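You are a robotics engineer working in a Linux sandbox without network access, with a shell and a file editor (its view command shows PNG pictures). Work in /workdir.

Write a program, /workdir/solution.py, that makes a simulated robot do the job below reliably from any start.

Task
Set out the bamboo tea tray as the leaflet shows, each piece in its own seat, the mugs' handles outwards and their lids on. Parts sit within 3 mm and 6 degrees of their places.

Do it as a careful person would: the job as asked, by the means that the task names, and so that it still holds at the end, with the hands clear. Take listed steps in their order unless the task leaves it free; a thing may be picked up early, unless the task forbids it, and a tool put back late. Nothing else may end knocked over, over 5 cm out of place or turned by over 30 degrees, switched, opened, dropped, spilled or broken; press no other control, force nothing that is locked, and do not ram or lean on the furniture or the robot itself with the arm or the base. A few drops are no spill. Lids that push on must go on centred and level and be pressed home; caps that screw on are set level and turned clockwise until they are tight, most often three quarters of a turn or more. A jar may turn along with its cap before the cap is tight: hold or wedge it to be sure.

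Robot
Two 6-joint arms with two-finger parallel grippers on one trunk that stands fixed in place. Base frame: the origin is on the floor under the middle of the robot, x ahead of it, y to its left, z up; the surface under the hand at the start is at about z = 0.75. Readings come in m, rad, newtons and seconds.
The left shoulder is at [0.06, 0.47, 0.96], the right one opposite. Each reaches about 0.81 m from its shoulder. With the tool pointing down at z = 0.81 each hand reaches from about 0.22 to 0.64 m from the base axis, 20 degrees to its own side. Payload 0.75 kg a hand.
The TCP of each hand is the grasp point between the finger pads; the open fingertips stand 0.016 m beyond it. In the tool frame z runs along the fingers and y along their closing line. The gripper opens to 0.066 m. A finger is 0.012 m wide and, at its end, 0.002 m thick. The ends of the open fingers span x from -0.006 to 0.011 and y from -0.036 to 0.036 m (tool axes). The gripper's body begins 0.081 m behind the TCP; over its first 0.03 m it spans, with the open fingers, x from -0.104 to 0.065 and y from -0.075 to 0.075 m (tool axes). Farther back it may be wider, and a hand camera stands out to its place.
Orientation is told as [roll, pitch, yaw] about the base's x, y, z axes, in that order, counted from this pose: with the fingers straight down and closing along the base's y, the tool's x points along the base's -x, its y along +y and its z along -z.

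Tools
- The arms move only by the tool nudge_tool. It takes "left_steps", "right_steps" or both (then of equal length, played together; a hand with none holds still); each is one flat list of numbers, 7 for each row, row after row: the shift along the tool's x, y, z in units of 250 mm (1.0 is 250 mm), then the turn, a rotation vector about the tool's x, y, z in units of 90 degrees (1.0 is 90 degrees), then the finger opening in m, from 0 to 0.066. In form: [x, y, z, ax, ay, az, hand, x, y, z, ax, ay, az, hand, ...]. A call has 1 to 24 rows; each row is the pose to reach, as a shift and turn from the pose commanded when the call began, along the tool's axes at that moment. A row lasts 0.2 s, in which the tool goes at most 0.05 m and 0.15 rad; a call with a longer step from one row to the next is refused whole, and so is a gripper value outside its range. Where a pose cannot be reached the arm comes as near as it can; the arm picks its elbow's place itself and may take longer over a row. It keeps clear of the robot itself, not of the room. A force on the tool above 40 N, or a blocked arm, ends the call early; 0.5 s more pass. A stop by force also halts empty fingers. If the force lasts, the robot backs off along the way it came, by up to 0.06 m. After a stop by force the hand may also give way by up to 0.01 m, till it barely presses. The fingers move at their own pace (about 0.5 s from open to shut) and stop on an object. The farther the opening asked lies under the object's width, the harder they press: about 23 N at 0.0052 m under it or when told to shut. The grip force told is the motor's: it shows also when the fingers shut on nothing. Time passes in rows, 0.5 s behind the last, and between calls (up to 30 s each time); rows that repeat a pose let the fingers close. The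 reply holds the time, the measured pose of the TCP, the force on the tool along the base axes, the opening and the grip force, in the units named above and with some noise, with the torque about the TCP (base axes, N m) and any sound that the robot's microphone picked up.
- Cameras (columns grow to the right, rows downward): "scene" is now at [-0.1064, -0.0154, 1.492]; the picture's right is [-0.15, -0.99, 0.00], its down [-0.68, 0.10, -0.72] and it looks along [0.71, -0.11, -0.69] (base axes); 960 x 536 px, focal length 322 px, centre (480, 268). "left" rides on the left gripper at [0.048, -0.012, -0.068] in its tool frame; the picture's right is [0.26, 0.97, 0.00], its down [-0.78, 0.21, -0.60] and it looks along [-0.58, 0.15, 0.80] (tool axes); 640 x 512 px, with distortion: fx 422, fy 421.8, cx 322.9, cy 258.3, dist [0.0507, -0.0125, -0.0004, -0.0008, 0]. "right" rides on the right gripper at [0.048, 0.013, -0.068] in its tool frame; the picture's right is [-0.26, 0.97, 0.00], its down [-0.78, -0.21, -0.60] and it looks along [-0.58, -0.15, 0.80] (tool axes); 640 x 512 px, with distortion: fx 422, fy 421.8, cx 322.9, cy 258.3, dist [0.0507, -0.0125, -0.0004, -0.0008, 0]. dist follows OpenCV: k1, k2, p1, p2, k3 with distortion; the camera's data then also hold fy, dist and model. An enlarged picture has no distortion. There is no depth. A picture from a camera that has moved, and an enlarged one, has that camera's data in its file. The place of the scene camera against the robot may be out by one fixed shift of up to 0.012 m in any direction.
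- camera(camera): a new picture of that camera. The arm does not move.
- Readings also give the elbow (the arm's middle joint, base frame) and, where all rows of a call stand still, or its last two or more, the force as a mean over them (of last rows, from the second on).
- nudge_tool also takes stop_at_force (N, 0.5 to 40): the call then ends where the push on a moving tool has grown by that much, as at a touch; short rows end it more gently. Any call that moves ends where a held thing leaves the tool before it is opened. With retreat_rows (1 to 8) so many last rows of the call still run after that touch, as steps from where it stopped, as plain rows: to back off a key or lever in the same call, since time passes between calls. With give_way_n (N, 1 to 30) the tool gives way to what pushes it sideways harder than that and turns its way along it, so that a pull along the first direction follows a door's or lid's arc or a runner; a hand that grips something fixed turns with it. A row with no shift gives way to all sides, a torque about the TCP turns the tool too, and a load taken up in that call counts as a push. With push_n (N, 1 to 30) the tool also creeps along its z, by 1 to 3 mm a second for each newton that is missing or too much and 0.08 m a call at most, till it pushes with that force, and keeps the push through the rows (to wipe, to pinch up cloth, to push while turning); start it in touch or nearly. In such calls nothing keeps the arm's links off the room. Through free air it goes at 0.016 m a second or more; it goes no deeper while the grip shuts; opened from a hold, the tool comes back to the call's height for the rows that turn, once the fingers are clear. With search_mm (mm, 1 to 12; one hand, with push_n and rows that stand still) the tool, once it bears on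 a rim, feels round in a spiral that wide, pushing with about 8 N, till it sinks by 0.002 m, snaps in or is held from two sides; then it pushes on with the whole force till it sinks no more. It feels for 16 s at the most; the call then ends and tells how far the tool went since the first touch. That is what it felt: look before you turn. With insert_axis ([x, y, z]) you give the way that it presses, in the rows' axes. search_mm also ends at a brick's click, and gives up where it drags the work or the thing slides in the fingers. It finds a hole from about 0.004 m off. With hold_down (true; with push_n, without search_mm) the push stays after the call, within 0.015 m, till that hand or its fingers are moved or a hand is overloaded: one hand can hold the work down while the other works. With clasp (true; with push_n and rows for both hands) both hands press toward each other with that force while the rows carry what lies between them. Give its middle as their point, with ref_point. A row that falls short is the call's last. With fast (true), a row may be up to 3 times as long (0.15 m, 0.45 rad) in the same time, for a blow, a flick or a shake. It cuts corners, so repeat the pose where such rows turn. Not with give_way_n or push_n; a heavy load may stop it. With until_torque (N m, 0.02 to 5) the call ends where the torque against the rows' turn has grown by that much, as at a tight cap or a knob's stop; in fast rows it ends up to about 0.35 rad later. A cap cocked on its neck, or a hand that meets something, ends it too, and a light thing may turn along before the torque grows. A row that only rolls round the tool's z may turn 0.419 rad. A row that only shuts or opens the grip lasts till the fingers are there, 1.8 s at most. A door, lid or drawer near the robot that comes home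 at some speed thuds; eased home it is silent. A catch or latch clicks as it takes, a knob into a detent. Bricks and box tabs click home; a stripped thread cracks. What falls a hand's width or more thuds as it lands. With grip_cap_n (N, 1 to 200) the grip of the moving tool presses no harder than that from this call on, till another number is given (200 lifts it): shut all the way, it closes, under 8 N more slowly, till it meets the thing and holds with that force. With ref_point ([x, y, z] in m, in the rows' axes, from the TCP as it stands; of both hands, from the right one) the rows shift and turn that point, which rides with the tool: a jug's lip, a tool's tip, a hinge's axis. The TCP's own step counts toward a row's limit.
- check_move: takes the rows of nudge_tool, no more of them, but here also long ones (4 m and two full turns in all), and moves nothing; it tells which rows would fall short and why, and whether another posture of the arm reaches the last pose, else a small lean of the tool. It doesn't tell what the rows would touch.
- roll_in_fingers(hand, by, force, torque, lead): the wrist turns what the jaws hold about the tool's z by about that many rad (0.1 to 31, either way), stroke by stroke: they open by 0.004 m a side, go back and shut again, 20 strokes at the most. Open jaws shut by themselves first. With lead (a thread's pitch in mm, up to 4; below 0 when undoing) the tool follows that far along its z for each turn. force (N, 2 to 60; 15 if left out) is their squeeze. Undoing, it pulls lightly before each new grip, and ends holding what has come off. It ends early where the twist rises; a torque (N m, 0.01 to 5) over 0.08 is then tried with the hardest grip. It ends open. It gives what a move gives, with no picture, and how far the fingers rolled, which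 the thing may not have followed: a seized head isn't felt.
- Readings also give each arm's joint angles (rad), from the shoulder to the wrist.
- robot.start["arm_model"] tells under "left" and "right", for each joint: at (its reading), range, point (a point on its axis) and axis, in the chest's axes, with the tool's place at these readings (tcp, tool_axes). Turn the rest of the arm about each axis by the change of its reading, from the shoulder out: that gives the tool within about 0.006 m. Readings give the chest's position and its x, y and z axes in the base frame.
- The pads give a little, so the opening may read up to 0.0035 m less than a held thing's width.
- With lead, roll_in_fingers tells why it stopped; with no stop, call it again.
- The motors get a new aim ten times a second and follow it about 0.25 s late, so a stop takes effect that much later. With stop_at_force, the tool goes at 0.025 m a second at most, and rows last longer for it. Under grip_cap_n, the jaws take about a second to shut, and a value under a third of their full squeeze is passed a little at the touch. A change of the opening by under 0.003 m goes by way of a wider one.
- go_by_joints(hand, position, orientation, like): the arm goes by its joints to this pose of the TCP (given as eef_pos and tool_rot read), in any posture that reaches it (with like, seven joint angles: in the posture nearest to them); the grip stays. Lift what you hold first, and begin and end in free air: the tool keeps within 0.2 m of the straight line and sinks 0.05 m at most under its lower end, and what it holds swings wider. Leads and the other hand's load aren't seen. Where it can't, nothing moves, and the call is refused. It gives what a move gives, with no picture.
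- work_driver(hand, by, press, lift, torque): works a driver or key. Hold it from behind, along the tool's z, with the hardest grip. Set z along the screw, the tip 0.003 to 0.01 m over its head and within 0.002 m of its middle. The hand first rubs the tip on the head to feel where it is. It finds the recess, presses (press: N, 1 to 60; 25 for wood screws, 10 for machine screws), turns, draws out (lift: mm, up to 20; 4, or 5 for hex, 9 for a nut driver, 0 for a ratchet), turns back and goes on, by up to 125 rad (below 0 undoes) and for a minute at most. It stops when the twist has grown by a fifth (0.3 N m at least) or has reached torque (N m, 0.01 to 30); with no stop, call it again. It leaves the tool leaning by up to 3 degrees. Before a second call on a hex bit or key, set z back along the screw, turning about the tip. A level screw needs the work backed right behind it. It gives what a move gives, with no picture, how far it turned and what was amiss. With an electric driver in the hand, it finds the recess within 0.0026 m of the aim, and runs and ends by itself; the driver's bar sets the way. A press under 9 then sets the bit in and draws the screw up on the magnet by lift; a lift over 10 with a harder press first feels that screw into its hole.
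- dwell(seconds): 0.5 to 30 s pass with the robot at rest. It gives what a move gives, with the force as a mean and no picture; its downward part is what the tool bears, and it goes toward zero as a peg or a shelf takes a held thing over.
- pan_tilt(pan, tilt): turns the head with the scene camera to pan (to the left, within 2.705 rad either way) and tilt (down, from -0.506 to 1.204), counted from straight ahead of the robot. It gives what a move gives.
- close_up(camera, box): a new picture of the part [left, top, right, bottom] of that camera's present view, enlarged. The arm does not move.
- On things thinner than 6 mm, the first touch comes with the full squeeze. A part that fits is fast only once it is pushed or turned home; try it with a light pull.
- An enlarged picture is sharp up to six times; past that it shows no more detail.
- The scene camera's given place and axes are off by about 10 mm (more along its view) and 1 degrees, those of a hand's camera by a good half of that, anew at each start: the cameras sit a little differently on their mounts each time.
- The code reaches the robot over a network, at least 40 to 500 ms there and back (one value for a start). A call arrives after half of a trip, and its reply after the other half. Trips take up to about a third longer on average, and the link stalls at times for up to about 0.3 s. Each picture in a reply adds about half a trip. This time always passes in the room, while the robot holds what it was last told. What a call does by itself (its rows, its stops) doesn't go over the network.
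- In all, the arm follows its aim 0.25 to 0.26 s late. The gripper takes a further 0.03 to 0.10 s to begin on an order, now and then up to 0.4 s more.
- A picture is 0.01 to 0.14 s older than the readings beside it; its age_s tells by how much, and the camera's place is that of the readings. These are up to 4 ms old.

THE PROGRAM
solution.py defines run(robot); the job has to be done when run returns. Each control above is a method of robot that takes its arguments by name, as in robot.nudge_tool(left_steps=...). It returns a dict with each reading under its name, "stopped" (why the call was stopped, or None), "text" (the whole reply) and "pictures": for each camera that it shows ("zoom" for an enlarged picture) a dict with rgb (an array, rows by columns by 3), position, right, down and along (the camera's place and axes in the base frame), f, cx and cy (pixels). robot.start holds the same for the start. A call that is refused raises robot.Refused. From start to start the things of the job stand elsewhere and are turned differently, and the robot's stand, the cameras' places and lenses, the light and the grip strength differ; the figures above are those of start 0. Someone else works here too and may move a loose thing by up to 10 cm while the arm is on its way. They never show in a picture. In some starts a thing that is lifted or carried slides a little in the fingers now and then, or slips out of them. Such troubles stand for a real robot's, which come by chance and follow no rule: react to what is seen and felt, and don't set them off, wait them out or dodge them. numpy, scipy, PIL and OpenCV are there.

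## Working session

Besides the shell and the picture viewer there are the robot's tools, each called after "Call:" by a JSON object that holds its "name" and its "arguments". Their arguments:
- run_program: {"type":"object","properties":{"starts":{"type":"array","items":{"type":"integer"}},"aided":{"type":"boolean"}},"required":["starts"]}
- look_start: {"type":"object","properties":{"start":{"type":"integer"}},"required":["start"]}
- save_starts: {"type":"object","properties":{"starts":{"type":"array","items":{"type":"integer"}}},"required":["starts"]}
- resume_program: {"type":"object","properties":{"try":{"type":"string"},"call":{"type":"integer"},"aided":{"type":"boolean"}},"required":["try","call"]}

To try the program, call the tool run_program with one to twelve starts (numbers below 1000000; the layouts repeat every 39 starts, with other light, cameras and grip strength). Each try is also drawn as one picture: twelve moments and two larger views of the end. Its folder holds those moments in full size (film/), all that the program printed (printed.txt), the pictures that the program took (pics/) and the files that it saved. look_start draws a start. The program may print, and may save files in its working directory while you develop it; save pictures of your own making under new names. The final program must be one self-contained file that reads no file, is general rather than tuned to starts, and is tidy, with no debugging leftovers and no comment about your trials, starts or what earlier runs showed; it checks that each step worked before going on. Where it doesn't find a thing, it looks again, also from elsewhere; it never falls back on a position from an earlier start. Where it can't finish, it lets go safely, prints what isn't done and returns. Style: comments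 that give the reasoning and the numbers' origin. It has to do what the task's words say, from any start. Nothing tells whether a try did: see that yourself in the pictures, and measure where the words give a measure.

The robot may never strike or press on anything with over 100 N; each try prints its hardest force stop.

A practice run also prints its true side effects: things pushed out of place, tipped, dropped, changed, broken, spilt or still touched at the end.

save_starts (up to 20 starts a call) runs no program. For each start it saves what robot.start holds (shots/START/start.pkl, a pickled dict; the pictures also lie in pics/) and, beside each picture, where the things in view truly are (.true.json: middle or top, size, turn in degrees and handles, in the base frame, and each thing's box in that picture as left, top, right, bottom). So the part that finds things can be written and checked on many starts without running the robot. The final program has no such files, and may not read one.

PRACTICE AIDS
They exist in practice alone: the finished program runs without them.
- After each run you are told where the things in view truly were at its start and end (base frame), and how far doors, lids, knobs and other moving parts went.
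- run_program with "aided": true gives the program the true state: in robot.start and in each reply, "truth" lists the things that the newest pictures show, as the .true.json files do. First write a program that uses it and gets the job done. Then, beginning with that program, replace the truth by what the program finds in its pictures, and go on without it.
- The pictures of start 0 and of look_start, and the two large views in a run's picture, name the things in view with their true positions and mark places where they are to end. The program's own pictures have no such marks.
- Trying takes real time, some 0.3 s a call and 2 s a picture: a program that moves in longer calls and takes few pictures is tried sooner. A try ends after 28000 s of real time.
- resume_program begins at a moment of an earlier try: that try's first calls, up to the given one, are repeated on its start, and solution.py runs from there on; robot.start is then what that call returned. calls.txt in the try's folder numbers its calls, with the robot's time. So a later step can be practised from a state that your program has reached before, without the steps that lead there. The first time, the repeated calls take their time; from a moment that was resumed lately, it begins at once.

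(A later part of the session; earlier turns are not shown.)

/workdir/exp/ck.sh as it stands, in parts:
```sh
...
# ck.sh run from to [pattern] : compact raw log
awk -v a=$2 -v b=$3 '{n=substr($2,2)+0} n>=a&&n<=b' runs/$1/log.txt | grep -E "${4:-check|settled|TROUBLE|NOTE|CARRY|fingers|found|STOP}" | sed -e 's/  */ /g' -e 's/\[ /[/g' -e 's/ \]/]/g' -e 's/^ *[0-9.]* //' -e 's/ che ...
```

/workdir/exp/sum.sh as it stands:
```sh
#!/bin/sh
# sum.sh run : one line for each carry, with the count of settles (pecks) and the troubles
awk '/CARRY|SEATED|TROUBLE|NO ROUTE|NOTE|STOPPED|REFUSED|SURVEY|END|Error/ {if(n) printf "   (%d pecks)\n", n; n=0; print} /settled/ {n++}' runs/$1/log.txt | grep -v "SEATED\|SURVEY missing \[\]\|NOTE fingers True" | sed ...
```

Call:
{"name": "run_program", "arguments": {"starts": [0,5,9,11,14,18], "aided": true}}

```text
start 0: the program ran to its end; ended at 3314 s after 1724 calls; force stops 0; side effects: none; picture: runs/015_start0/film.png
truly, at the start (base frame, m): bamboo tea tray middle [0.54, 0.005, 0.77], turned -90.0 degrees; infuser mug middle [0.643, 0.481, 0.794], turned 110.0 degrees; tea infuser middle [0.523, 0.533, 0.782], turned 150.0 degrees; wooden mug lid middle [0.358, 0.243, 0.77], turned 158.0 degrees; tray spoon middle [0.437, 0.302, 0.764], turned 9.0 degrees; infuser mug middle [0.646, 0.246, 0.801], turned 0.0 degrees; tea infuser middle [0.407, 0.452, 0.787], turned 39.0 degrees; wooden mug lid middle [0.371, -0.012, 0.764], turned -171.0 degrees; tray spoon middle [0.615, 0.322, 0.771], turned -90.0 degrees; tea organiser middle [0.64, -0.312, 0.778], turned -90.0 degrees; divider middle [0.485, -0.222, 0.784], turned -90.0 degrees; milk portion middle [0.485, -0.33, 0.771], turned -90.0 degrees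; divider middle [0.485, -0.272, 0.784], turned -90.0 degrees; milk portion middle [0.485, -0.4, 0.771], turned -90.0 degrees; breakfast tea carton middle [0.701, -0.148, 0.782], turned 21.0 degrees; masala tea carton middle [0.399, -0.473, 0.763], turned -136.0 degrees
truly, at the end (base frame, m): bamboo tea tray middle [0.513, 0.011, 0.77], turned -90.0 degrees; infuser mug middle [0.452, 0.123, 0.801], turned 89.0 degrees; tea infuser middle [0.452, 0.107, 0.823], turned 101.0 degrees; wooden mug lid middle [0.453, 0.107, 0.863], turned -156.0 degrees; tray spoon middle [0.464, 0.036, 0.767], turned -91.0 degrees; infuser mug middle [0.452, -0.101, 0.801], turned -90.0 degrees; tea infuser middle [0.453, -0.086, 0.823], turned -126.0 degrees; wooden mug lid middle [0.454, -0.087, 0.863], turned -39.0 degrees; tray spoon middle [0.615, 0.322, 0.771], turned -90.0 degrees; tea organiser middle [0.589, 0.006, 0.776], turned -90.0 degrees; divider middle [0.59, 0.032, 0.786], turned 90.0 degrees; milk portion middle [0.485, -0.33, 0.771], turned -90.0 degrees; divider middle [0.485, -0.272, 0.784], turned -90.0 degrees; milk portion middle [0.602, -0.118, 0.769], turned 86.0 degrees; breakfast tea carton middle [0.59, 0.058, 0.792], turned 89.0 degrees; masala tea carton middle [0.589, 0.008, 0.792], turned -91.0 degrees
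SystemError: time limit

start 5: the program ran to its end; ended at 2209 s after 1183 calls; force stops 1, the hardest at 41 N; side effects: none; picture: runs/015_start5/film.png
truly, at the start (base frame, m): bamboo tea tray middle [0.59, 0.105, 0.77], turned -90.0 degrees; infuser mug middle [0.708, 0.521, 0.801], turned 110.0 degrees; tea infuser middle [0.598, 0.567, 0.782], turned 170.0 degrees; wooden mug lid middle [0.449, 0.549, 0.77], turned -64.0 degrees; tray spoon middle [0.463, 0.391, 0.766], turned 61.0 degrees; infuser mug middle [0.696, 0.346, 0.801], turned 0.0 degrees; tea infuser middle [0.399, 0.223, 0.782], turned 47.0 degrees; wooden mug lid middle [0.411, 0.119, 0.764], turned -42.0 degrees; tray spoon middle [0.665, 0.422, 0.771], turned -90.0 degrees; tea organiser middle [0.69, -0.212, 0.778], turned -90.0 degrees; divider middle [0.535, -0.122, 0.784], turned -90.0 degrees; milk portion middle [0.535, -0.23, 0.771], turned -90.0 degrees; divider middle [0.535, -0.172, 0.784], turned -90.0 degrees; milk portion middle [0.45, -0.341, 0.768], turned 11.0 degrees; breakfast tea carton middle [0.615, -0.212, 0.79], turned -90.0 degrees; masala tea carton middle [0.615, -0.29, 0.79], turned -90.0 degrees
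truly, at the end (base frame, m): bamboo tea tray middle [0.561, 0.109, 0.77], turned -90.0 degrees; infuser mug middle [0.498, 0.219, 0.801], turned 90.0 degrees; tea infuser middle [0.498, 0.203, 0.823], turned 124.0 degrees; wooden mug lid middle [0.5, 0.011, 0.863], turned 125.0 degrees; tray spoon middle [0.463, 0.391, 0.766], turned 61.0 degrees; infuser mug middle [0.499, -0.003, 0.801], turned -90.0 degrees; tea infuser middle [0.5, 0.012, 0.823], turned -67.0 degrees; wooden mug lid middle [0.499, 0.202, 0.863], turned 15.0 degrees; tray spoon middle [0.511, 0.133, 0.767], turned -90.0 degrees; tea organiser middle [0.689, -0.213, 0.778], turned -90.0 degrees; divider middle [0.535, -0.122, 0.784], turned -90.0 degrees; milk portion middle [0.535, -0.23, 0.771], turned -90.0 degrees; divider middle [0.535, -0.172, 0.784], turned -90.0 degrees; milk portion middle [0.592, -0.019, 0.769], turned 123.0 degrees; breakfast tea carton middle [0.615, -0.212, 0.79], turned -90.0 degrees; masala tea carton middle [0.614, -0.29, 0.79], turned -90.0 degrees
Not done: a organiser is not in its seat.
Not done: a divider is not in its seat.
Not done: a divider is not in its seat.
Not done: a milk is not in its seat.
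Not done: a red carton is not in its seat.
Not done: a yellow carton is not in its seat.
Not done: a green carton is not in its seat.
Not done: a spoon is not in its seat.

start 9: the program ran to its end; ended at 1683 s after 1049 calls; force stops 0; side effects: none; picture: runs/015_start9/film.png
truly, at the start (base frame, m): bamboo tea tray middle [0.44, -0.045, 0.77], turned -90.0 degrees; infuser mug middle [0.546, 0.348, 0.801], turned 0.0 degrees; tea infuser middle [0.427, 0.348, 0.79], turned -90.0 degrees; wooden mug lid middle [0.325, 0.348, 0.772], turned -90.0 degrees; tray spoon middle [0.355, 0.272, 0.771], turned -90.0 degrees; infuser mug middle [0.638, 0.198, 0.796], turned -75.0 degrees; tea infuser middle [0.291, 0.471, 0.782], turned 150.0 degrees; wooden mug lid middle [0.261, 0.091, 0.764], turned -10.0 degrees; tray spoon middle [0.463, 0.439, 0.756], turned 64.0 degrees; tea organiser middle [0.54, -0.362, 0.778], turned -90.0 degrees; divider middle [0.385, -0.272, 0.784], turned -90.0 degrees; milk portion middle [0.385, -0.38, 0.771], turned -90.0 degrees; divider middle [0.385, -0.322, 0.784], turned -90.0 degrees; milk portion middle [0.294, -0.513, 0.767], turned 3.0 degrees; breakfast tea carton middle [0.597, -0.216, 0.782], turned 129.0 degrees; masala tea carton middle [0.465, -0.44, 0.79], turned -90.0 degrees
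truly, at the end (base frame, m): bamboo tea tray middle [0.44, -0.045, 0.77], turned -90.0 degrees; infuser mug middle [0.379, -0.158, 0.801], turned -90.0 degrees; tea infuser middle [0.379, 0.053, 0.823], turned -133.0 degrees; wooden mug lid middle [0.378, 0.054, 0.863], turned -134.0 degrees; tray spoon middle [0.391, -0.02, 0.767], turned -90.0 degrees; infuser mug middle [0.378, 0.067, 0.801], turned 90.0 degrees; tea infuser middle [0.381, -0.142, 0.823], turned -81.0 degrees; wooden mug lid middle [0.381, -0.142, 0.863], turned 72.0 degrees; tray spoon middle [0.391, -0.07, 0.767], turned -90.0 degrees; tea organiser middle [0.515, -0.05, 0.776], turned 90.0 degrees; divider middle [0.515, -0.024, 0.786], turned 90.0 degrees; milk portion middle [0.53, -0.174, 0.769], turned 179.0 degrees; divider middle [0.515, -0.075, 0.786], turned 90.0 degrees; milk portion middle [0.473, -0.173, 0.769], turned -121.0 degrees; breakfast tea carton middle [0.515, -0.001, 0.792], turned -90.0 degrees; masala tea carton middle [0.516, -0.048, 0.792], turned 89.0 degrees

start 11: the program ran to its end; ended at 2654 s after 1345 calls; force stops 0; side effects: none; picture: runs/015_start11/film.png
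truly, at the start (base frame, m): bamboo tea tray middle [0.49, 0.005, 0.77], turned -90.0 degrees; infuser mug middle [0.605, 0.449, 0.799], turned -37.0 degrees; tea infuser middle [0.477, 0.424, 0.79], turned -10.0 degrees; wooden mug lid middle [0.342, 0.431, 0.772], turned 32.0 degrees; tray spoon middle [0.294, 0.18, 0.756], turned 167.0 degrees; infuser mug middle [0.691, 0.213, 0.796], turned -81.0 degrees; tea infuser middle [0.486, 0.253, 0.79], turned -94.0 degrees; wooden mug lid middle [0.367, 0.297, 0.772], turned 57.0 degrees; tray spoon middle [0.593, 0.308, 0.764], turned -6.0 degrees; tea organiser middle [0.59, -0.312, 0.778], turned -90.0 degrees; divider middle [0.435, -0.222, 0.784], turned -90.0 degrees; milk portion middle [0.662, -0.084, 0.763], turned -48.0 degrees; divider middle [0.435, -0.272, 0.784], turned -90.0 degrees; milk portion middle [0.321, -0.048, 0.763], turned -142.0 degrees; breakfast tea carton middle [0.515, -0.312, 0.79], turned -90.0 degrees; masala tea carton middle [0.355, -0.531, 0.782], turned 39.0 degrees
truly, at the end (base frame, m): bamboo tea tray middle [0.463, 0.008, 0.77], turned -90.0 degrees; infuser mug middle [0.4, -0.105, 0.801], turned -90.0 degrees; tea infuser middle [0.403, -0.09, 0.823], turned 180.0 degrees; wooden mug lid middle [0.404, -0.09, 0.863], turned -178.0 degrees; tray spoon middle [0.413, 0.033, 0.767], turned -91.0 degrees; infuser mug middle [0.402, 0.12, 0.801], turned 90.0 degrees; tea infuser middle [0.401, 0.105, 0.823], turned -141.0 degrees; wooden mug lid middle [0.402, 0.105, 0.863], turned 41.0 degrees; tray spoon middle [0.412, -0.016, 0.767], turned -90.0 degrees; tea organiser middle [0.539, 0.003, 0.776], turned -90.0 degrees; divider middle [0.539, 0.028, 0.786], turned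 -90.0 degrees; milk portion middle [0.493, -0.12, 0.769], turned -124.0 degrees; divider middle [0.538, -0.022, 0.786], turned 90.0 degrees; milk portion middle [0.552, -0.121, 0.769], turned 100.0 degrees; breakfast tea carton middle [0.54, 0.054, 0.792], turned -90.0 degrees; masala tea carton middle [0.539, 0.002, 0.792], turned -91.0 degrees
Not done: a divider is not in its seat.

start 14: the program ran to its end; ended at 2151 s after 1177 calls; force stops 0; side effects: none; picture: runs/015_start14/film.png
truly, at the start (base frame, m): bamboo tea tray middle [0.49, -0.095, 0.77], turned -90.0 degrees; infuser mug middle [0.613, 0.273, 0.801], turned 25.0 degrees; tea infuser middle [0.548, 0.147, 0.79], turned 65.0 degrees; wooden mug lid middle [0.375, 0.298, 0.772], turned -90.0 degrees; tray spoon middle [0.333, 0.199, 0.763], turned 122.0 degrees; infuser mug middle [0.705, 0.122, 0.788], turned 33.0 degrees; tea infuser middle [0.313, -0.127, 0.782], turned -115.0 degrees; wooden mug lid middle [0.502, 0.427, 0.764], turned -131.0 degrees; tray spoon middle [0.375, 0.387, 0.756], turned -76.0 degrees; tea organiser middle [0.59, -0.412, 0.778], turned -90.0 degrees; divider middle [0.435, -0.322, 0.784], turned -90.0 degrees; milk portion middle [0.435, -0.43, 0.771], turned -90.0 degrees; divider middle [0.435, -0.372, 0.784], turned -90.0 degrees; milk portion middle [0.326, -0.584, 0.763], turned -109.0 degrees; breakfast tea carton middle [0.515, -0.412, 0.79], turned -90.0 degrees; masala tea carton middle [0.515, -0.49, 0.79], turned -90.0 degrees
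truly, at the end (base frame, m): bamboo tea tray middle [0.461, -0.1, 0.77], turned -90.0 degrees; infuser mug middle [0.397, -0.211, 0.801], turned -90.0 degrees; tea infuser middle [0.548, 0.147, 0.79], turned 65.0 degrees; wooden mug lid middle [0.397, -0.196, 0.863], turned -59.0 degrees; tray spoon middle [0.411, -0.077, 0.767], turned -90.0 degrees; infuser mug middle [0.705, 0.122, 0.788], turned 33.0 degrees; tea infuser middle [0.397, -0.195, 0.823], turned -117.0 degrees; wooden mug lid middle [0.502, 0.427, 0.764], turned -131.0 degrees; tray spoon middle [0.411, -0.124, 0.767], turned -90.0 degrees; tea organiser middle [0.535, -0.104, 0.776], turned 90.0 degrees; divider middle [0.535, -0.129, 0.786], turned 90.0 degrees; milk portion middle [0.55, -0.228, 0.769], turned -59.0 degrees; divider middle [0.535, -0.08, 0.786], turned 90.0 degrees; milk portion middle [0.492, -0.228, 0.769], turned -49.0 degrees; breakfast tea carton middle [0.536, -0.056, 0.792], turned 90.0 degrees; masala tea carton middle [0.535, -0.104, 0.792], turned 90.0 degrees
Not done: a mug is not in its seat.
Not done: a infuser is not in its seat.
Not done: a lid is not in its seat.

start 18: the program ran to its end; ended at 3305 s after 1804 calls; force stops 0; side effects: none; picture: runs/015_start18/film.png
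truly, at the start (base frame, m): bamboo tea tray middle [0.44, 0.005, 0.77], turned -90.0 degrees; infuser mug middle [0.546, 0.398, 0.801], turned 0.0 degrees; tea infuser middle [0.567, 0.53, 0.782], turned 168.0 degrees; wooden mug lid middle [0.305, 0.43, 0.772], turned 115.0 degrees; tray spoon middle [0.307, 0.245, 0.764], turned 91.0 degrees; infuser mug middle [0.546, 0.246, 0.801], turned 0.0 degrees; tea infuser middle [0.405, 0.41, 0.79], turned -70.0 degrees; wooden mug lid middle [0.244, 0.084, 0.764], turned -51.0 degrees; tray spoon middle [0.515, 0.322, 0.771], turned -90.0 degrees; tea organiser middle [0.641, -0.078, 0.77], turned -71.0 degrees; divider middle [0.385, -0.222, 0.784], turned -90.0 degrees; milk portion middle [0.28, -0.156, 0.763], turned -103.0 degrees; divider middle [0.385, -0.272, 0.784], turned -90.0 degrees; milk portion middle [0.301, -0.498, 0.763], turned 168.0 degrees; breakfast tea carton middle [0.465, -0.312, 0.79], turned -90.0 degrees; masala tea carton middle [0.465, -0.39, 0.79], turned -90.0 degrees
truly, at the end (base frame, m): bamboo tea tray middle [0.433, -0.003, 0.77], turned -92.0 degrees; infuser mug middle [0.368, -0.112, 0.801], turned -92.0 degrees; tea infuser middle [0.374, 0.096, 0.823], turned -94.0 degrees; wooden mug lid middle [0.371, -0.094, 0.863], turned -85.0 degrees; tray spoon middle [0.383, 0.023, 0.767], turned -92.0 degrees; infuser mug middle [0.359, 0.102, 0.801], turned 158.0 degrees; tea infuser middle [0.37, -0.094, 0.823], turned 33.0 degrees; wooden mug lid middle [0.224, 0.109, 0.764], turned -44.0 degrees; tray spoon middle [0.382, -0.026, 0.767], turned -92.0 degrees; tea organiser middle [0.292, 0.054, 0.786], turned -50.0 degrees; divider middle [0.267, 0.066, 0.784], turned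 130.0 degrees; milk portion middle [0.462, -0.132, 0.769], turned -103.0 degrees; divider middle [0.3, 0.028, 0.786], turned 130.0 degrees; milk portion middle [0.52, -0.133, 0.769], turned -11.0 degrees; breakfast tea carton middle [0.241, 0.078, 0.782], turned 129.0 degrees; masala tea carton middle [0.268, -0.062, 0.782], turned 89.0 degrees
SystemError: time limit
```

```bash
cd /workdir && for s in 0; do W=120 exp/sum.sh 015_start$s; done
```

```text
 137 c64 NOTE tray [-30 3 0]
 137 c64 NOTE tray [-30 3 0]
 137 c64 NOTE tray [-30 3 0]
 137 c64 CARRY organiser [649 -305 778] tilt 0 right cost 4 w4 lean 30>30 seat drop 0 cpu 35
 188 c85 NOTE rethink in put_down 
 188 c85 NOTE new leg right cost 1 w4 lean 30>30 seat drop 0
 (11 pecks)
 354 c216 CARRY coffee stick [412 -281 800] tilt 0 right cost 5 w12 lean 20>40 HAND left cost 0 w12 lean 30>50 seat drop
 (5 pecks)
 539 c325 CARRY coffee stick [413 -382 800] tilt 0 right cost 5 w12 lean 20>40 HAND left cost 0 w12 lean 30>50 seat drop
 (2 pecks)
 682 c401 CARRY sugar stick [412 -331 800] tilt 0 right cost 4 w12 lean 60>60 seat drop 8 cpu 84
 (3 pecks)
 794 c459 NOTE upended sugar stick
 828 c466 TROUBLE in move the right arm did not follow
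 841 c477 CARRY sugar stick [577 113 875] tilt 147 right cost 4 w12 lean 81>20 HAND left cost 0 w12 lean 52>30 seat drop
 856 c482 NOTE rethink in pass_over 
 856 c482 NOTE new leg right cost 4 w12 lean 20>20 HAND left cost 0 w12 lean 48>30 seat drop 0
 (1 pecks)
 928 c528 CARRY sugar stick [412 -231 800] tilt 0 right cost 5 w12 lean 50>40 HAND left cost 0 w12 lean 30>20 seat drop 
 (1 pecks)
1050 c591 CARRY divider [492 -216 783] tilt 0 right cost 6 w4 lean 20>40 HAND left cost 0 w4 lean 30>50 seat drop 0 cpu 
 (2 pecks)
1195 c670 CARRY milk [493 -394 771] tilt 0 right cost 0 w39 lean 30>30 seat drop 0 cpu 139
 (2 pecks)
1279 c719 CARRY milk [492 -324 771] tilt 1 right cost 0 w39 lean 20>20 seat drop 0 cpu 147
1296 c724 TROUBLE in pick the milk is not where it was
1317 c734 CARRY milk [493 -324 771] tilt 1 right cost 0 w39 lean 20>20 seat drop 0 cpu 159
1328 c737 TROUBLE in pick the milk is not where it was
1343 c744 CARRY milk [493 -324 771] tilt 1 right cost 0 w39 lean 20>20 seat drop 0 cpu 172
1356 c747 TROUBLE in pick the milk is not where it was
1370 c754 CARRY milk [493 -324 771] tilt 1 right cost 0 w39 lean 20>20 seat drop 0 cpu 183
1381 c757 TROUBLE in pick the milk is not where it was
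1396 c764 CARRY milk [492 -324 771] tilt 1 right cost 0 w39 lean 19>20 seat drop 0 cpu 194
1407 c767 TROUBLE in pick the milk is not where it was
1420 c774 CARRY milk [493 -324 771] tilt 1 right cost 0 w39 lean 20>20 seat drop 0 cpu 203
1430 c777 TROUBLE in pick the milk is not where it was
1442 c784 CARRY milk [493 -324 771] tilt 1 right cost 0 w39 lean 20>20 seat drop 0 cpu 212
1454 c787 TROUBLE in pick the milk is not where it was
1467 c794 CARRY milk [493 -324 771] tilt 1 right cost 0 w39 lean 20>20 seat drop 0 cpu 222
1478 c797 TROUBLE in pick the milk is not where it was
1490 c804 CARRY milk [493 -324 771] tilt 1 right cost 0 w39 lean 20>20 seat drop 0 cpu 229
1500 c807 TROUBLE in pick the milk is not where it was
1515 c814 CARRY milk [493 -324 771] tilt 1 right cost 0 w39 lean 20>20 seat drop 0 cpu 240
1526 c817 TROUBLE in pick the milk is not where it was
1540 c824 CARRY milk [493 -324 771] tilt 1 right cost 0 w39 lean 20>20 seat drop 0 cpu 251
1551 c827 TROUBLE in pick the milk is not where it was
1564 c834 CARRY milk [493 -324 771] tilt 1 right cost 0 w39 lean 20>20 seat drop 0 cpu 260
1574 c837 TROUBLE in pick the milk is not where it was
1586 c844 plan cpu 0 NO ROUTE ['divider']
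1586 c848 NOTE hunt []
1586 c848 plan cpu 0 NO ROUTE ['divider']
1586 c852 NOTE hunt []
1586 c852 plan cpu 0 NO ROUTE ['divider']
1586 c856 NOTE hunt []
1586 c856 plan cpu 0 NO ROUTE ['divider']
1586 c860 NOTE hunt []
1586 c860 CARRY red carton [708 -141 782] tilt 0 right cost 8 w27 lean 40>40 relay [411 106 766] cpu 280
1658 c883 CARRY red carton [411 106 798] tilt 0 left cost 2 w43 lean 40>40 seat drop 15 cpu 285
 (1 pecks)
1733 c927 CARRY yellow carton [407 -468 763] tilt 90 right cost 7 w43 lean 30>60 relay [454 17 766] cpu 295
1777 c946 NOTE rethink in put_down 
1777 c946 NOTE new leg right cost 6 w42 lean 60>63 relay [416 74 766]
1801 c956 CARRY yellow carton [413 75 798] tilt 0 left cost 3 w43 lean 60>60 seat drop 22 cpu 303
 (5 pecks)
1933 c1040 CARRY green carton [572 -228 790] tilt 0 right cost 3 w43 lean 50>50 seat drop 22 cpu 325
 (1 pecks)
2010 c1085 CARRY spoon [441 307 763] tilt 1 left cost 1 w5 lean 11>10 seat drop 0 cpu 334
 (1 pecks)
2082 c1125 CARRY mug [651 252 800] tilt 0 left cost 1 w5 lean 30>30 seat drop 0 cpu 345
 (1 pecks)
2156 c1159 NOTE refind_held mug False
 (1 pecks)
2181 c1173 NOTE refind_held mug False
2190 c1179 CARRY mug [647 488 794] tilt 10 left cost 0 w5 lean 13>20 seat drop 0 cpu 368
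 (3 pecks)
2277 c1232 plan cpu 0 NO ROUTE ['spoon']
2299 c1244 NOTE hunt []
2307 c1246 plan cpu 0 NO ROUTE ['spoon']
2315 c1253 NOTE hunt []
2323 c1255 plan cpu 0 NO ROUTE ['spoon']
2332 c1262 NOTE hunt []
2340 c1264 plan cpu 0 NO ROUTE ['spoon']
2349 c1271 NOTE hunt []
2358 c1273 CARRY infuser [411 458 787] tilt 19 left cost 1 w56 lean 21>40 seat drop 0 cpu 393
 (1 pecks)
2421 c1314 CARRY infuser [526 539 781] tilt 0 left cost 0 w56 lean 0>0 seat drop 0 cpu 401
 (1 pecks)
2485 c1355 CARRY lid [368 -6 762] tilt 1 right cost 0 w16 lean 10>10 seat drop 0 cpu 413
 (1 pecks)
2546 c1387 CARRY lid [363 248 771] tilt 20 left cost 0 w16 lean 0>20 seat drop 0 cpu 421
 (1 pecks)
2598 c1417 NOTE inspect
2652 c1444 NOTE votes org+5 cof+3 cof+3 sug+4 sug+4 div+1 div+0 mil+4 mil+0 red+4 yel+6 gre+6 spo+5 spo+0 mug+5 mug+4 in
2652 c1444 CARRY milk [493 -324 771] tilt 1 right cost 0 w39 lean 20>20 seat drop 0 cpu 435
2660 c1447 TROUBLE in pick the milk is not where it was
2671 c1454 CARRY milk [493 -324 771] tilt 1 right cost 0 w39 lean 20>20 seat drop 0 cpu 443
2682 c1457 TROUBLE in pick the milk is not where it was
2694 c1464 CARRY milk [493 -324 771] tilt 1 right cost 0 w39 lean 20>20 seat drop 0 cpu 450
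2704 c1467 TROUBLE in pick the milk is not where it was
2716 c1474 CARRY milk [493 -324 771] tilt 1 right cost 0 w39 lean 20>20 seat drop 0 cpu 457
2726 c1477 TROUBLE in pick the milk is not where it was
2739 c1484 CARRY milk [493 -324 771] tilt 1 right cost 0 w39 lean 20>20 seat drop 0 cpu 465
2749 c1487 TROUBLE in pick the milk is not where it was
2762 c1494 CARRY milk [493 -324 771] tilt 1 right cost 0 w39 lean 20>20 seat drop 0 cpu 474
2772 c1497 TROUBLE in pick the milk is not where it was
2784 c1504 CARRY milk [493 -324 771] tilt 1 right cost 0 w39 lean 20>20 seat drop 0 cpu 481
2794 c1507 TROUBLE in pick the milk is not where it was
2807 c1514 CARRY milk [493 -324 771] tilt 1 right cost 0 w39 lean 20>20 seat drop 0 cpu 489
2817 c1517 TROUBLE in pick the milk is not where it was
2830 c1524 CARRY milk [493 -324 771] tilt 1 right cost 0 w39 lean 20>20 seat drop 0 cpu 498
2840 c1527 TROUBLE in pick the milk is not where it was
2853 c1534 CARRY milk [493 -324 771] tilt 1 right cost 0 w39 lean 20>20 seat drop 0 cpu 507
2864 c1537 TROUBLE in pick the milk is not where it was
2876 c1544 CARRY milk [493 -324 771] tilt 1 right cost 0 w39 lean 20>20 seat drop 0 cpu 516
2888 c1547 TROUBLE in pick the milk is not where it was
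2900 c1554 CARRY milk [493 -324 771] tilt 1 right cost 0 w39 lean 20>20 seat drop 0 cpu 525
2911 c1557 TROUBLE in pick the milk is not where it was
2923 c1564 plan cpu 0 NO ROUTE ['divider']
2923 c1568 NOTE hunt []
2942 c1571 plan cpu 0 NO ROUTE ['divider']
2957 c1579 NOTE hunt []
2969 c1582 plan cpu 0 NO ROUTE ['divider']
2982 c1590 NOTE hunt []
2993 c1593 plan cpu 0 NO ROUTE ['divider']
3006 c1601 NOTE hunt []
3017 c1604 plan cpu 0 NO ROUTE ['spoon']
3029 c1611 NOTE hunt []
3037 c1613 plan cpu 0 NO ROUTE ['spoon']
3046 c1620 NOTE hunt []
3054 c1622 plan cpu 0 NO ROUTE ['spoon']
3063 c1629 NOTE hunt []
3071 c1631 plan cpu 0 NO ROUTE ['spoon']
3080 c1638 NOTE hunt []
3089 c1640 NOTE inspect
3136 c1665 NOTE votes org+7 cof+7 cof+5 sug+5 sug+4 div+0 div+0 mil+5 mil+0 red+7 yel+5 gre+5 spo+6 spo+0 mug+3 mug+3 in
3136 c1665 CARRY milk [491 -324 772] tilt 1 right cost 0 w39 lean 20>20 seat drop 0 cpu 578
3145 c1668 TROUBLE in pick the milk is not where it was
3160 c1675 CARRY milk [493 -324 771] tilt 1 right cost 0 w39 lean 20>20 seat drop 0 cpu 590
3173 c1678 TROUBLE in pick the milk is not where it was
3184 c1685 CARRY milk [493 -324 771] tilt 1 right cost 0 w39 lean 20>20 seat drop 0 cpu 598
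3195 c1688 TROUBLE in pick the milk is not where it was
3207 c1695 CARRY milk [493 -324 771] tilt 1 right cost 0 w39 lean 20>20 seat drop 0 cpu 607
3219 c1698 TROUBLE in pick the milk is not where it was
3232 c1705 CARRY milk [493 -324 771] tilt 1 right cost 0 w39 lean 20>20 seat drop 0 cpu 617
3243 c1708 NOTE rethink in pick 
3243 c1708 CARRY milk [491 -324 796] tilt 172 right cost 7 w39 lean 54>41 relay [348 -245 764] cpu 629
3266 c1712 TROUBLE in pick the milk is not where it was
3285 c1720 CARRY milk [493 -324 771] tilt 1 right cost 0 w39 lean 20>20 seat drop 0 cpu 643
3296 c1723 NOTE rethink in pick 
3296 c1723 CARRY milk [490 -323 796] tilt 171 right cost 9 w39 lean 53>41 relay [524 -340 772] cpu 654
 if _S['t'] > _S.get('limit', 1e9) or os.path.exists('/workdir/STOP'): raise SystemError('time limit')
SystemError: time limit
3314 c1725 END cpu 654
```

```bash
cd /workdir && cat > exp/sum.sh <<'E'
#!/bin/sh
# sum.sh run : one line for each carry, with the count of settles (pecks) and the troubles
awk '/CARRY|SEATED|TROUBLE|NO ROUTE|NOTE|STOPPED|REFUSED|SURVEY|END|Error/ {if(n) printf "@%dp\n", n; n=0; print} /settled/ {n++}' runs/$1/log.txt | grep -v "SEATED\|SURVEY missing \[\]\|NOTE fingers True\|hunt \[\]\|NOTE inspect" | sed -e 's/  */ /g' -e 's/\[ /[/g' -e 's/ \]/]/g' -e 's/\.[0-9]\([] ]\)/\1/g' -e 's/\.\([] ]\)/\1/g' -e 's/ seat \[[^]]*\]//' -e 's/pad\[[^]]*\] //g' -e 's/ cpu [0-9]*//' -e 's/ *[0-9]* c/c/' -e 's/CARRY //' -e 's/NOTE //' -e 's/ tilt 0//' -e 's/ seat drop 0//' -e 's/ cost / /g' -e 's/ lean / /g' -e 's/right /R/g' -e 's/left /L/g' | cut -c1-${W:-130} | awk '{k=$0; sub(/^c[0-9]* /,"",k); gsub(/[-0-9]/,"",k); if(k ~ /TROUBLE|NO ROUTE|SURVEY|hunt/ || prevT){ c[k]++; if(c[k]>2){prevT=(k ~ /TROUBLE/); sk++; next} } prevT=(k ~ /TROUBLE/); if(sk){printf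 " (..%d)", sk; sk=0}; if($0 ~ /^@/) printf " %s", $0; else printf "\n%s", $0} END{print ""}'
E
for s in 5 9 11 14; do echo "== $s"; W=110 exp/sum.sh 015_start$s; done
```

```text
== 5

c62 tray [-27 8 0]
c62 tray [-27 8 0]
c62 tray [-27 8 0]
c62 organiser [685 -230 777] R12 w4 31>40 HAND L0 w4 38>40
c68 TROUBLE in move the Rarm did not follow
c69 TROUBLE in move the Rarm did not follow
c78 organiser [686 -230 777] R12 w4 31>40 HAND L0 w4 38>40 (..2)
c94 organiser [686 -230 777] R12 w4 31>40 HAND L0 w4 38>40 (..23)
c245 coffee stick [449 -301 800] R5 w12 20>40 HAND L0 w12 30>50
c254 STOPPED stopped in row 6 (Rhand): the force on the tool passed its limit at 41 N (the readings are from a
c254 TROUBLE in move stopped in row 6 (Rhand): the force on the tool passed its limit at 41 N (the readings ar
c261 coffee stick [451 -201 800] R5 w12 20>40 HAND L0 w12 30>50 @1p
c328 coffee stick [449 -301 800] R5 w12 50>40 HAND L0 w12 40>30 @2p
c408 sugar stick [452 -151 801] tilt 1 L1 w12 50>50 @1p
c449 sugar stick [450 -251 800] R5 w12 50>40 HAND L0 w12 30>20 @1p
c510 milk [444 -355 768] tilt 22 R0 w39 18>40 @2p
c557 plan NO ROUTE ['milk']
c571 plan NO ROUTE ['milk'] (..2)
c599 spoon [670 406 770] tilt 5 L4 w5 11>10 @1p
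c633 spoon [465 374 770] tilt 139 L11 w5 39>60 HAND R0 w7 70>40 relay [451 38 766]
c639 rethink in pick 
c639 mug [700 329 800] L1 w5 30>30 @2p
c684 mug [713 505 800] L2 w5 30>30 @1p
c715 plan NO ROUTE ['spoon']
c728 plan NO ROUTE ['spoon'] (..2)
c755 infuser [401 210 782] L0 w56 30>30 @1p
c798 infuser [604 552 782] L0 w56 0>0 @1p
c839 lid [455 536 770] tilt 17 L0 w16 14>30 @1p
c870 lid [411 105 764] L0 w16 0>0 @1p
c922 votes org+0 cof+3 cof+2 sug+5 sug+2 div+0 div+0 mil+0 mil+6 red+0 yel+0 gre+0 spo+6 spo+0 mug+5 mug+2 inf
c922 plan NO ROUTE ['organiser']
c929 plan NO ROUTE ['organiser'] (..10)
c1054 votes org+0 cof+2 cof+1 sug+4 sug+1 div+0 div+0 mil+0 mil+5 red+0 yel+0 gre+0 spo+5 spo+0 mug+5 mug+5 in (..12)
c1183 votes org+0 cof+4 cof+3 sug+5 sug+2 div+0 div+0 mil+0 mil+5 red+0 yel+0 gre+0 spo+5 spo+0 mug+3 mug+3 in
c1183 END
== 9

c33 tray [-2 -6 0]
c33 tray [-2 -6 0]
c33 tray [-2 -6 0]
c33 organiser [552 -344 777] R0 w42 30>30 @1p
c68 coffee stick [314 -324 801] R1 w12 50>50 @1p
c109 coffee stick [315 -424 800] tilt 1 R3 w12 50>50 seat drop 8 @1p
c145 coffee stick [536 118 806] tilt 1 L0 w12 20>20
c152 rethink in pick 
c152 sugar stick [313 -274 800] R0 w12 40>40 @1p
c192 sugar stick [314 -374 800] R1 w12 50>50 seat drop 8 @1p
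c230 divider [393 -258 784] R0 w4 40>40 @1p
c270 divider [393 -308 783] R0 w4 20>20 @3p
c329 milk [394 -366 771] R0 w39 10>10 @1p
c359 milk [305 -500 767] tilt 81 R2 w39 42>40
c376 rethink in put_down 
c376 new leg R0 w38 40>46 @1p
c400 red carton [604 -199 782] R3 w27 35>40
c420 rethink in put_down 
c420 new leg R1 w26 40>35 @4p
c487 yellow carton [475 -425 790] R0 w27 30>30 @1p
c530 green carton [272 -59 782] R0 w27 20>20 @1p
c571 spoon [353 285 771] tilt 1 L1 w6 1>0
c590 rethink in put_down 
c590 new leg L0 w6 2>2 @3p
c632 spoon [460 454 755] tilt 1 L3 w6 1>0 relay [301 -30 750]
c650 spoon [302 -28 756] R0 w6 0>0 @1p
c684 mug [545 363 800] L1 w5 30>30 @1p
c723 mug [638 214 795] tilt 9 L3 w5 18>20
c738 TROUBLE in move the Larm did not follow
c745 mug [375 93 928] tilt 5 L1 w5 20>25
c750 rethink in put_down 
c750 new leg L1 w5 24>24
c754 rethink in put_down 
c754 new leg L1 w5 24>24 @1p
c777 infuser [287 482 782] L1 w56 40>40
c798 rethink in put_down 
c798 new leg L0 w54 40>40
c803 rethink in put_down 
c803 new leg L0 w54 40>36
c811 rethink in put_down 
c811 new leg L0 w54 36>40
c819 rethink in put_down 
c819 new leg L0 w54 40>36
c827 rethink in put_down 
c827 new leg L0 w54 36>40
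c835 rethink in put_down 
c835 TROUBLE in run the infuser cannot be set down as it is held
c846 infuser [389 -128 896] tilt 6 L0 w54 40>35
c852 rethink in put_down 
c852 new leg L0 w54 35>40 @4p
c911 infuser [425 362 790] L0 w56 0>0 @1p
c953 lid [263 102 765] tilt 1 R0 w16 20>20 @1p
c987 lid [323 360 772] L0 w16 0>0 @1p
c1049 votes org+7 cof+4 cof+2 sug+4 sug+4 div+2 div+3 mil+3 mil+6 red+7 yel+6 gre+6 spo+6 spo+5 mug+3 mug+5 in
c1049 END
== 11

c64 tray [-30 3 0]
c64 tray [-30 3 0]
c64 tray [-30 3 0]
c64 organiser [602 -311 778] R4 w4 30>30 @3p
c115 coffee stick [366 -387 800] tilt 1 R5 w12 19>40 HAND L0 w12 30>50 @1p
c179 coffee stick [365 -287 801] R5 w12 20>40 HAND L0 w12 30>50 @4p
c273 sugar stick [365 -237 800] R2 w12 50>50 @1p
c317 sugar stick [365 -337 800] R5 w12 50>40 HAND L0 w12 30>20 @6p
c431 divider [444 -221 784] R4 w4 50>50 seat drop 16 @1p
c471 divider [445 -272 784] R0 w4 40>40 @3p
c537 milk [330 -48 763] R0 w39 20>20 @1p
c573 milk [671 -82 764] R3 w39 50>50 @1p
c603 red carton [525 -311 790] R4 w27 0>0 relay [374 -53 766]
c622 red carton [373 -53 798] L1 w43 30>30 seat drop 15 @1p
c661 yellow carton [365 -531 782] tilt 1 R1 w27 50>50 @2p
c718 green carton [525 -234 790] R0 w27 40>40 @1p
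c759 spoon [302 179 756] tilt 1 L0 w6 1>0 @1p
c790 spoon [601 309 763] tilt 1 L3 w5 4>10
c805 rethink in put_down 
c805 new leg L3 w5 10>4 relay [306 -9 750]
c814 spoon [307 -8 756] R0 w5 10>10 @1p
c855 mug [614 451 797] tilt 14 L1 w5 24>30 @2p
c904 mug [699 214 796] tilt 10 L7 w6 30>40 relay [463 85 766]
c923 mug [464 68 809] L0 w5 0>0 @2p
c968 infuser [484 425 789] L0 w56 30>30 @1p
c1020 infuser [493 253 790] L0 w56 0>0 @1p
c1065 lid [349 430 772] L0 w16 30>30 @2p
c1105 lid [374 297 773] tilt 1 L0 w16 1>1 @1p
c1161 SURVEY missing ['divider']
c1161 votes org+7 cof+3 cof+2 sug+4 sug+3 div+2 div-1 mil+7 mil+5 red+5 yel+6 gre+7 spo+5 spo+5 mug+3 mug+3 in
c1161 plan NO ROUTE ['divider']
c1165 SURVEY missing ['divider']
c1165 hunt ['divider']
c1198 plan NO ROUTE ['divider'] (..2)
c1281 votes org+7 cof+4 cof+4 sug+4 sug+4 div+2 div+0 mil+5 mil+5 red+6 yel+6 gre+5 spo+7 spo+7 mug+3 mug+4 in (..4)
c1305 hunt ['divider'] (..2)
c1345 votes org+7 cof+3 cof+2 sug+3 sug+1 div+2 div+0 mil+5 mil+5 red+5 yel+6 gre+5 spo+6 spo+7 mug+2 mug+3 in
c1345 END
== 14

c56 tray [-2 1 0]
c80 tray [-31 -3 0]
c80 tray [-31 -3 0]
c80 organiser [601 -411 777] R0 w42 20>20 @2p
c123 coffee stick [363 -388 800] R0 w12 40>40 @1p
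c157 coffee stick [364 -488 800] R2 w12 50>50 @1p
c197 sugar stick [366 -339 800] tilt 5 R0 w12 25>30 @1p
c235 sugar stick [363 -437 800] R1 w12 40>40 seat drop 8 @1p
c268 divider [443 -372 784] R0 w4 20>20 @1p
c312 divider [443 -322 783] R0 w4 10>10
c326 refind_held divider False
c330 refind_held divider False @1p
c338 refind_held divider False
c339 refind_held divider False
c342 refind_held divider False
c343 refind_held divider False
c346 refind_held divider False
c347 refind_held divider False
c348 TROUBLE in stroke the divider is not in the Rhand as thought
c354 refind_held divider False
c358 divider [539 -131 862] R0 w3 11>11
c362 refind_held divider False
c366 refind_held divider False @1p
c374 refind_held divider False
c375 refind_held divider False
c378 refind_held divider False
c379 refind_held divider False
c382 refind_held divider False
c383 refind_held divider False
c384 TROUBLE in stroke the divider is not in the Rhand as thought
c391 refind_held divider True
c395 set_down divider
c407 milk [443 -430 771] tilt 1 R0 w39 1>0 @1p
c436 milk [336 -585 764] R0 w39 0>0 @1p
c465 plan NO ROUTE ['divider']
c477 divider [304 -71 752] tilt 89 L6 w34 11>40 HAND R0 w4 41>20 @1p
c546 red carton [524 -412 790] R0 w27 40>40 @2p
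c600 yellow carton [524 -490 789] R0 w27 30>30 @1p
c641 green carton [654 -123 781] R3 w43 40>40 seat drop 22 @1p
c681 spoon [337 198 763] tilt 7 L2 w6 3>10 relay [298 19 750]
c703 spoon [298 21 756] R0 w6 0>0 @1p
c737 spoon [378 386 756] tilt 3 L3 w6 21>20 relay [387 -37 765]
c756 rethink in put_down 
c756 new leg L3 w6 20>26 relay [371 0 765]
c759 rethink in put_down 
c759 new leg L3 w6 26>20 relay [398 -16 765]
c762 rethink in put_down 
c762 new leg L3 w6 20>24 relay [393 -8 765]
c770 spoon [393 -7 771] R0 w6 0>0 @1p
c808 mug [617 274 800] tilt 1 L5 w6 49>50
c828 refind_held mug False
c832 refind_held mug False @1p
c840 refind_held mug False
c843 refind_held mug False
c849 plan NO ROUTE ['mug']
c863 mug [403 -212 800] R0 w5 0>0 @2p
c904 plan NO ROUTE ['mug'] (..2)
c938 infuser [318 -122 782] R0 w56 0>0 @1p
c982 lid [378 297 773] tilt 1 L2 w16 50>50 @2p
c1054 votes org+5 cof+5 cof+5 sug+5 sug+4 div+3 div+2 mil+4 mil+5 red+6 yel+7 gre+5 spo+7 spo+5 mug+4 mug+0 in (..4)
c1117 votes org+7 cof+6 cof+5 sug+6 sug+5 div+1 div+0 mil+4 mil+5 red+7 yel+6 gre+4 spo+6 spo+6 mug+4 mug+0 in (..4)
c1177 votes org+7 cof+4 cof+4 sug+5 sug+4 div+1 div+0 mil+5 mil+5 red+6 yel+6 gre+7 spo+7 spo+7 mug+3 mug+0 in
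c1177 END
```

```bash
cd /workdir && W=110 exp/sum.sh 015_start18
```

```text
c33 tray [-0 -1 0]
c33 tray [-0 -1 0]
c33 tray [-0 -1 0]
c33 organiser [648 -72 769] R4 w4 40>40
c53 rethink in put_down 
c53 new leg R0 w4 40>41 @2p
c84 coffee stick [311 -381 800] tilt 3 R3 w12 63>60 @3p
c150 coffee stick [312 -282 800] R5 w12 20>40 HAND L0 w12 30>50 @1p
c216 sugar stick [312 -233 800] R1 w12 50>50 @1p
c257 sugar stick [312 -333 800] R4 w12 60>60 seat drop 8 @1p
c298 divider [392 -217 784] R2 w4 40>40 @6p
c395 divider [393 -267 783] R0 w4 40>40 @1p
c439 milk [310 -494 764] R0 w39 10>10 @2p
c484 milk [287 -152 763] tilt 1 R0 w39 1>0 @1p
c517 red carton [473 -307 790] R2 w27 50>50 @2p
c574 yellow carton [474 -385 790] R2 w27 40>40 @1p
c608 refind_held yellow carton True
c614 refind_held yellow carton True
c617 TROUBLE in move the Rarm did not follow
c628 yellow carton [466 -40 897] tilt 16 R3 w24 3>15 relay [333 -138 766]
c631 rethink in put_down 
c631 new leg R3 w24 15>15 relay [367 -150 766]
c640 yellow carton [369 -151 795] tilt 1 R0 w27 39>40
c655 rethink in put_down 
c655 new leg R1 w24 40>40 seat drop 8
c660 TROUBLE in put_down the organiser is not where it was
c671 yellow carton [515 -5 895] R1 w24 40>40 seat drop 8
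c677 TROUBLE in put_down the organiser is not where it was
c688 set_down yellow carton
c700 yellow carton [276 -82 779] tilt 1 R2 w27 31>30
c716 rethink in put_down 
c716 new leg R1 w24 30>31 (..1)
c730 yellow carton [515 -4 883] tilt 2 R1 w24 30>31 (..1)
c747 set_down yellow carton
c758 yellow carton [278 3 781] tilt 2 R2 w27 31>30
c762 rethink in pick 
c762 yellow carton [278 12 784] tilt 90 R3 w27 30>60 (..1)
c789 yellow carton [515 -2 877] tilt 1 R1 w25 60>59 (..2)
c817 yellow carton [595 -82 766] tilt 89 R2 w27 49>40
c821 rethink in pick 
c821 yellow carton [591 -76 769] tilt 91 R2 w27 51>40 (..4)
c876 green carton [472 -229 790] R0 w27 30>30 (..1)
c904 green carton [514 -54 892] tilt 1 R0 w26 30>30 (..1)
c921 set_down green carton
c932 green carton [606 -150 781] R2 w43 30>30 seat drop 15 (..1)
c960 green carton [511 -55 887] tilt 3 R0 w42 30>30 seat drop 8 (..1)
c977 set_down green carton
c984 green carton [514 -53 889] tilt 1 R0 w42 30>29 seat drop 8 (..2)
c1014 green carton [661 -282 780] R2 w43 30>30 seat drop 15
c1028 refind_held green carton True
c1030 rethink in put_down 
c1030 new leg R0 w42 30>30 seat drop 8 (..1)
c1045 green carton [512 -51 873] tilt 6 R0 w42 29>23
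c1051 rethink in put_down 
c1051 new leg R0 w42 23>30 (..2)
c1077 green carton [586 -116 782] tilt 1 R1 w27 40>40 @1p
c1118 green carton [514 -55 788] R1 w27 20>20 (..4)
c1171 green carton [591 -128 780] R2 w27 40>40 seat drop 15 (..1)
c1197 green carton [517 -53 912] tilt 1 R1 w26 40>40 seat drop 15 (..2)
c1225 spoon [310 249 763] tilt 3 L0 w6 3>0
c1242 rethink in put_down 
c1242 new leg L2 w6 0>8 relay [361 28 766]
c1247 rethink in put_down 
c1247 new leg L3 w6 8>17 relay [375 98 765]
c1255 spoon [374 99 773] tilt 1 L0 w6 1>0 @1p
c1288 spoon [519 327 770] tilt 4 L4 w7 31>30 relay [344 -94 766]
c1307 rethink in put_down 
c1307 new leg L5 w8 31>40 HAND R0 w5 27>10
c1335 rethink in put_down 
c1335 new leg R0 w5 10>5
c1339 rethink in put_down 
c1339 new leg R3 w5 5>17 relay [361 -105 766]
c1349 spoon [361 -106 772] R0 w6 0>0 @1p
c1383 mug [550 250 800] L1 w5 20>20
c1389 glance False ['red carton', 'lid', 'divider', 'divider'].4
c1389 TROUBLE in pick something has been moved
c1397 SURVEY missing ['lid']
c1397 mug [550 250 800] L1 w5 20>20
c1401 rethink in pick 
c1401 mug [530 235 800] L1 w5 20>20
c1406 rethink in pick 
c1406 mug [549 404 800] L1 w5 20>20 @1p
c1442 mug [533 268 801] tilt 1 L0 w5 1>0
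c1447 rethink in pick 
c1447 mug [549 244 801] L0 w5 0>0
c1450 rethink in pick 
c1450 mug [540 236 801] L0 w5 0>0 @1p
c1481 infuser [408 415 790] L0 w56 30>30 @1p
c1527 infuser [572 539 779] tilt 1 L1 w56 30>30 @1p
c1572 lid [307 434 772] L0 w16 30>30 @1p
c1604 plan NO ROUTE ['lid']
c1617 SURVEY missing ['lid']
c1617 hunt ['lid']
c1656 plan NO ROUTE ['lid'] (..1)
c1663 hunt ['lid'] (..1)
c1697 lid [228 113 765] tilt 2 L3 w16 12>10
c1700 TROUBLE in pick the lid is not where it was (..4)
c1774 SURVEY missing ['organiser', 'lid', 'divider', 'divider']
c1774 votes org-4 cof+7 cof+6 sug+7 sug+6 div-6 div-3 mil+5 mil+4 red-7 yel+0 gre+0 spo+2 spo+4 mug+3 mug+5 in
c1774 plan NO ROUTE ['organiser']
c1778 SURVEY missing ['organiser', 'lid', 'divider', 'divider']
c1778 hunt ['organiser']
 if _S['t'] > _S.get('limit', 1e9) or os.path.exists('/workdir/STOP'): raise SystemError('time limit')
SystemError: time limit
c1805 END
```

```bash
cd /workdir && for s in 0 5 9 11 14 18; do d=runs/015_start$s; echo $s $(stat -c '%y' $d/survey.pkl | cut -c12-19) $(stat -c '%y' $d/log.txt | cut -c12-19) $(ls $d/pics | grep -c png) $(tail -1 $d/log.txt) $(du -sh $d | cut -f1); done; df -h /workdir | tail -1; head -70 runs/015_start9/calls.txt | tail -14 | cut -c1-100; ls runs/015_start9/pics | sed -n 100,112p; awk '{print $2,$3}' runs/015_start9/calls.txt | awk '{print $1}' | sort | uniq -c | sort -rn | head
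```

```text
0 00:12:00 01:57:46 807 3314.2 c1725 END cpu 654 363M
5 00:11:38 01:20:41 551 2205.6 c1183 END cpu 455 261M
9 00:11:43 01:11:28 493 1678.9 c1049 END cpu 290 206M
11 00:11:14 01:37:32 612 2645.7 c1345 END cpu 463 257M
14 00:11:17 01:25:59 558 2148.4 c1177 END cpu 488 241M
18 00:11:10 02:05:21 803 3305.1 c1805 END cpu 687 355M
/dev/vda        252G  5.3G   76G   7% /
57 108.3 s nudge_tool
58 110.5 s nudge_tool
59 110.5 s camera
60 110.8 s close_up
61 113.1 s nudge_tool
62 113.1 s camera
63 113.7 s close_up
64 115.1 s nudge_tool
65 117.2 s nudge_tool
66 117.4 s camera
67 117.7 s close_up
68 117.9 s close_up
69 123.0 s nudge_tool
70 126.2 s nudge_tool
1021_right.png
1023_right.json
1023_right.png
1032_right.json
1032_right.png
1033_zoom.json
1033_zoom.png
1034_zoom.json
1034_zoom.png
1036_right.json
1036_right.png
1037_zoom.json
1037_zoom.png
      2 989.5
      2 97.3
      2 965.0
      2 891.5
      2 884.0
      2 830.4
      2 826.7
      2 816.4
      2 789.3
      2 786.4
```

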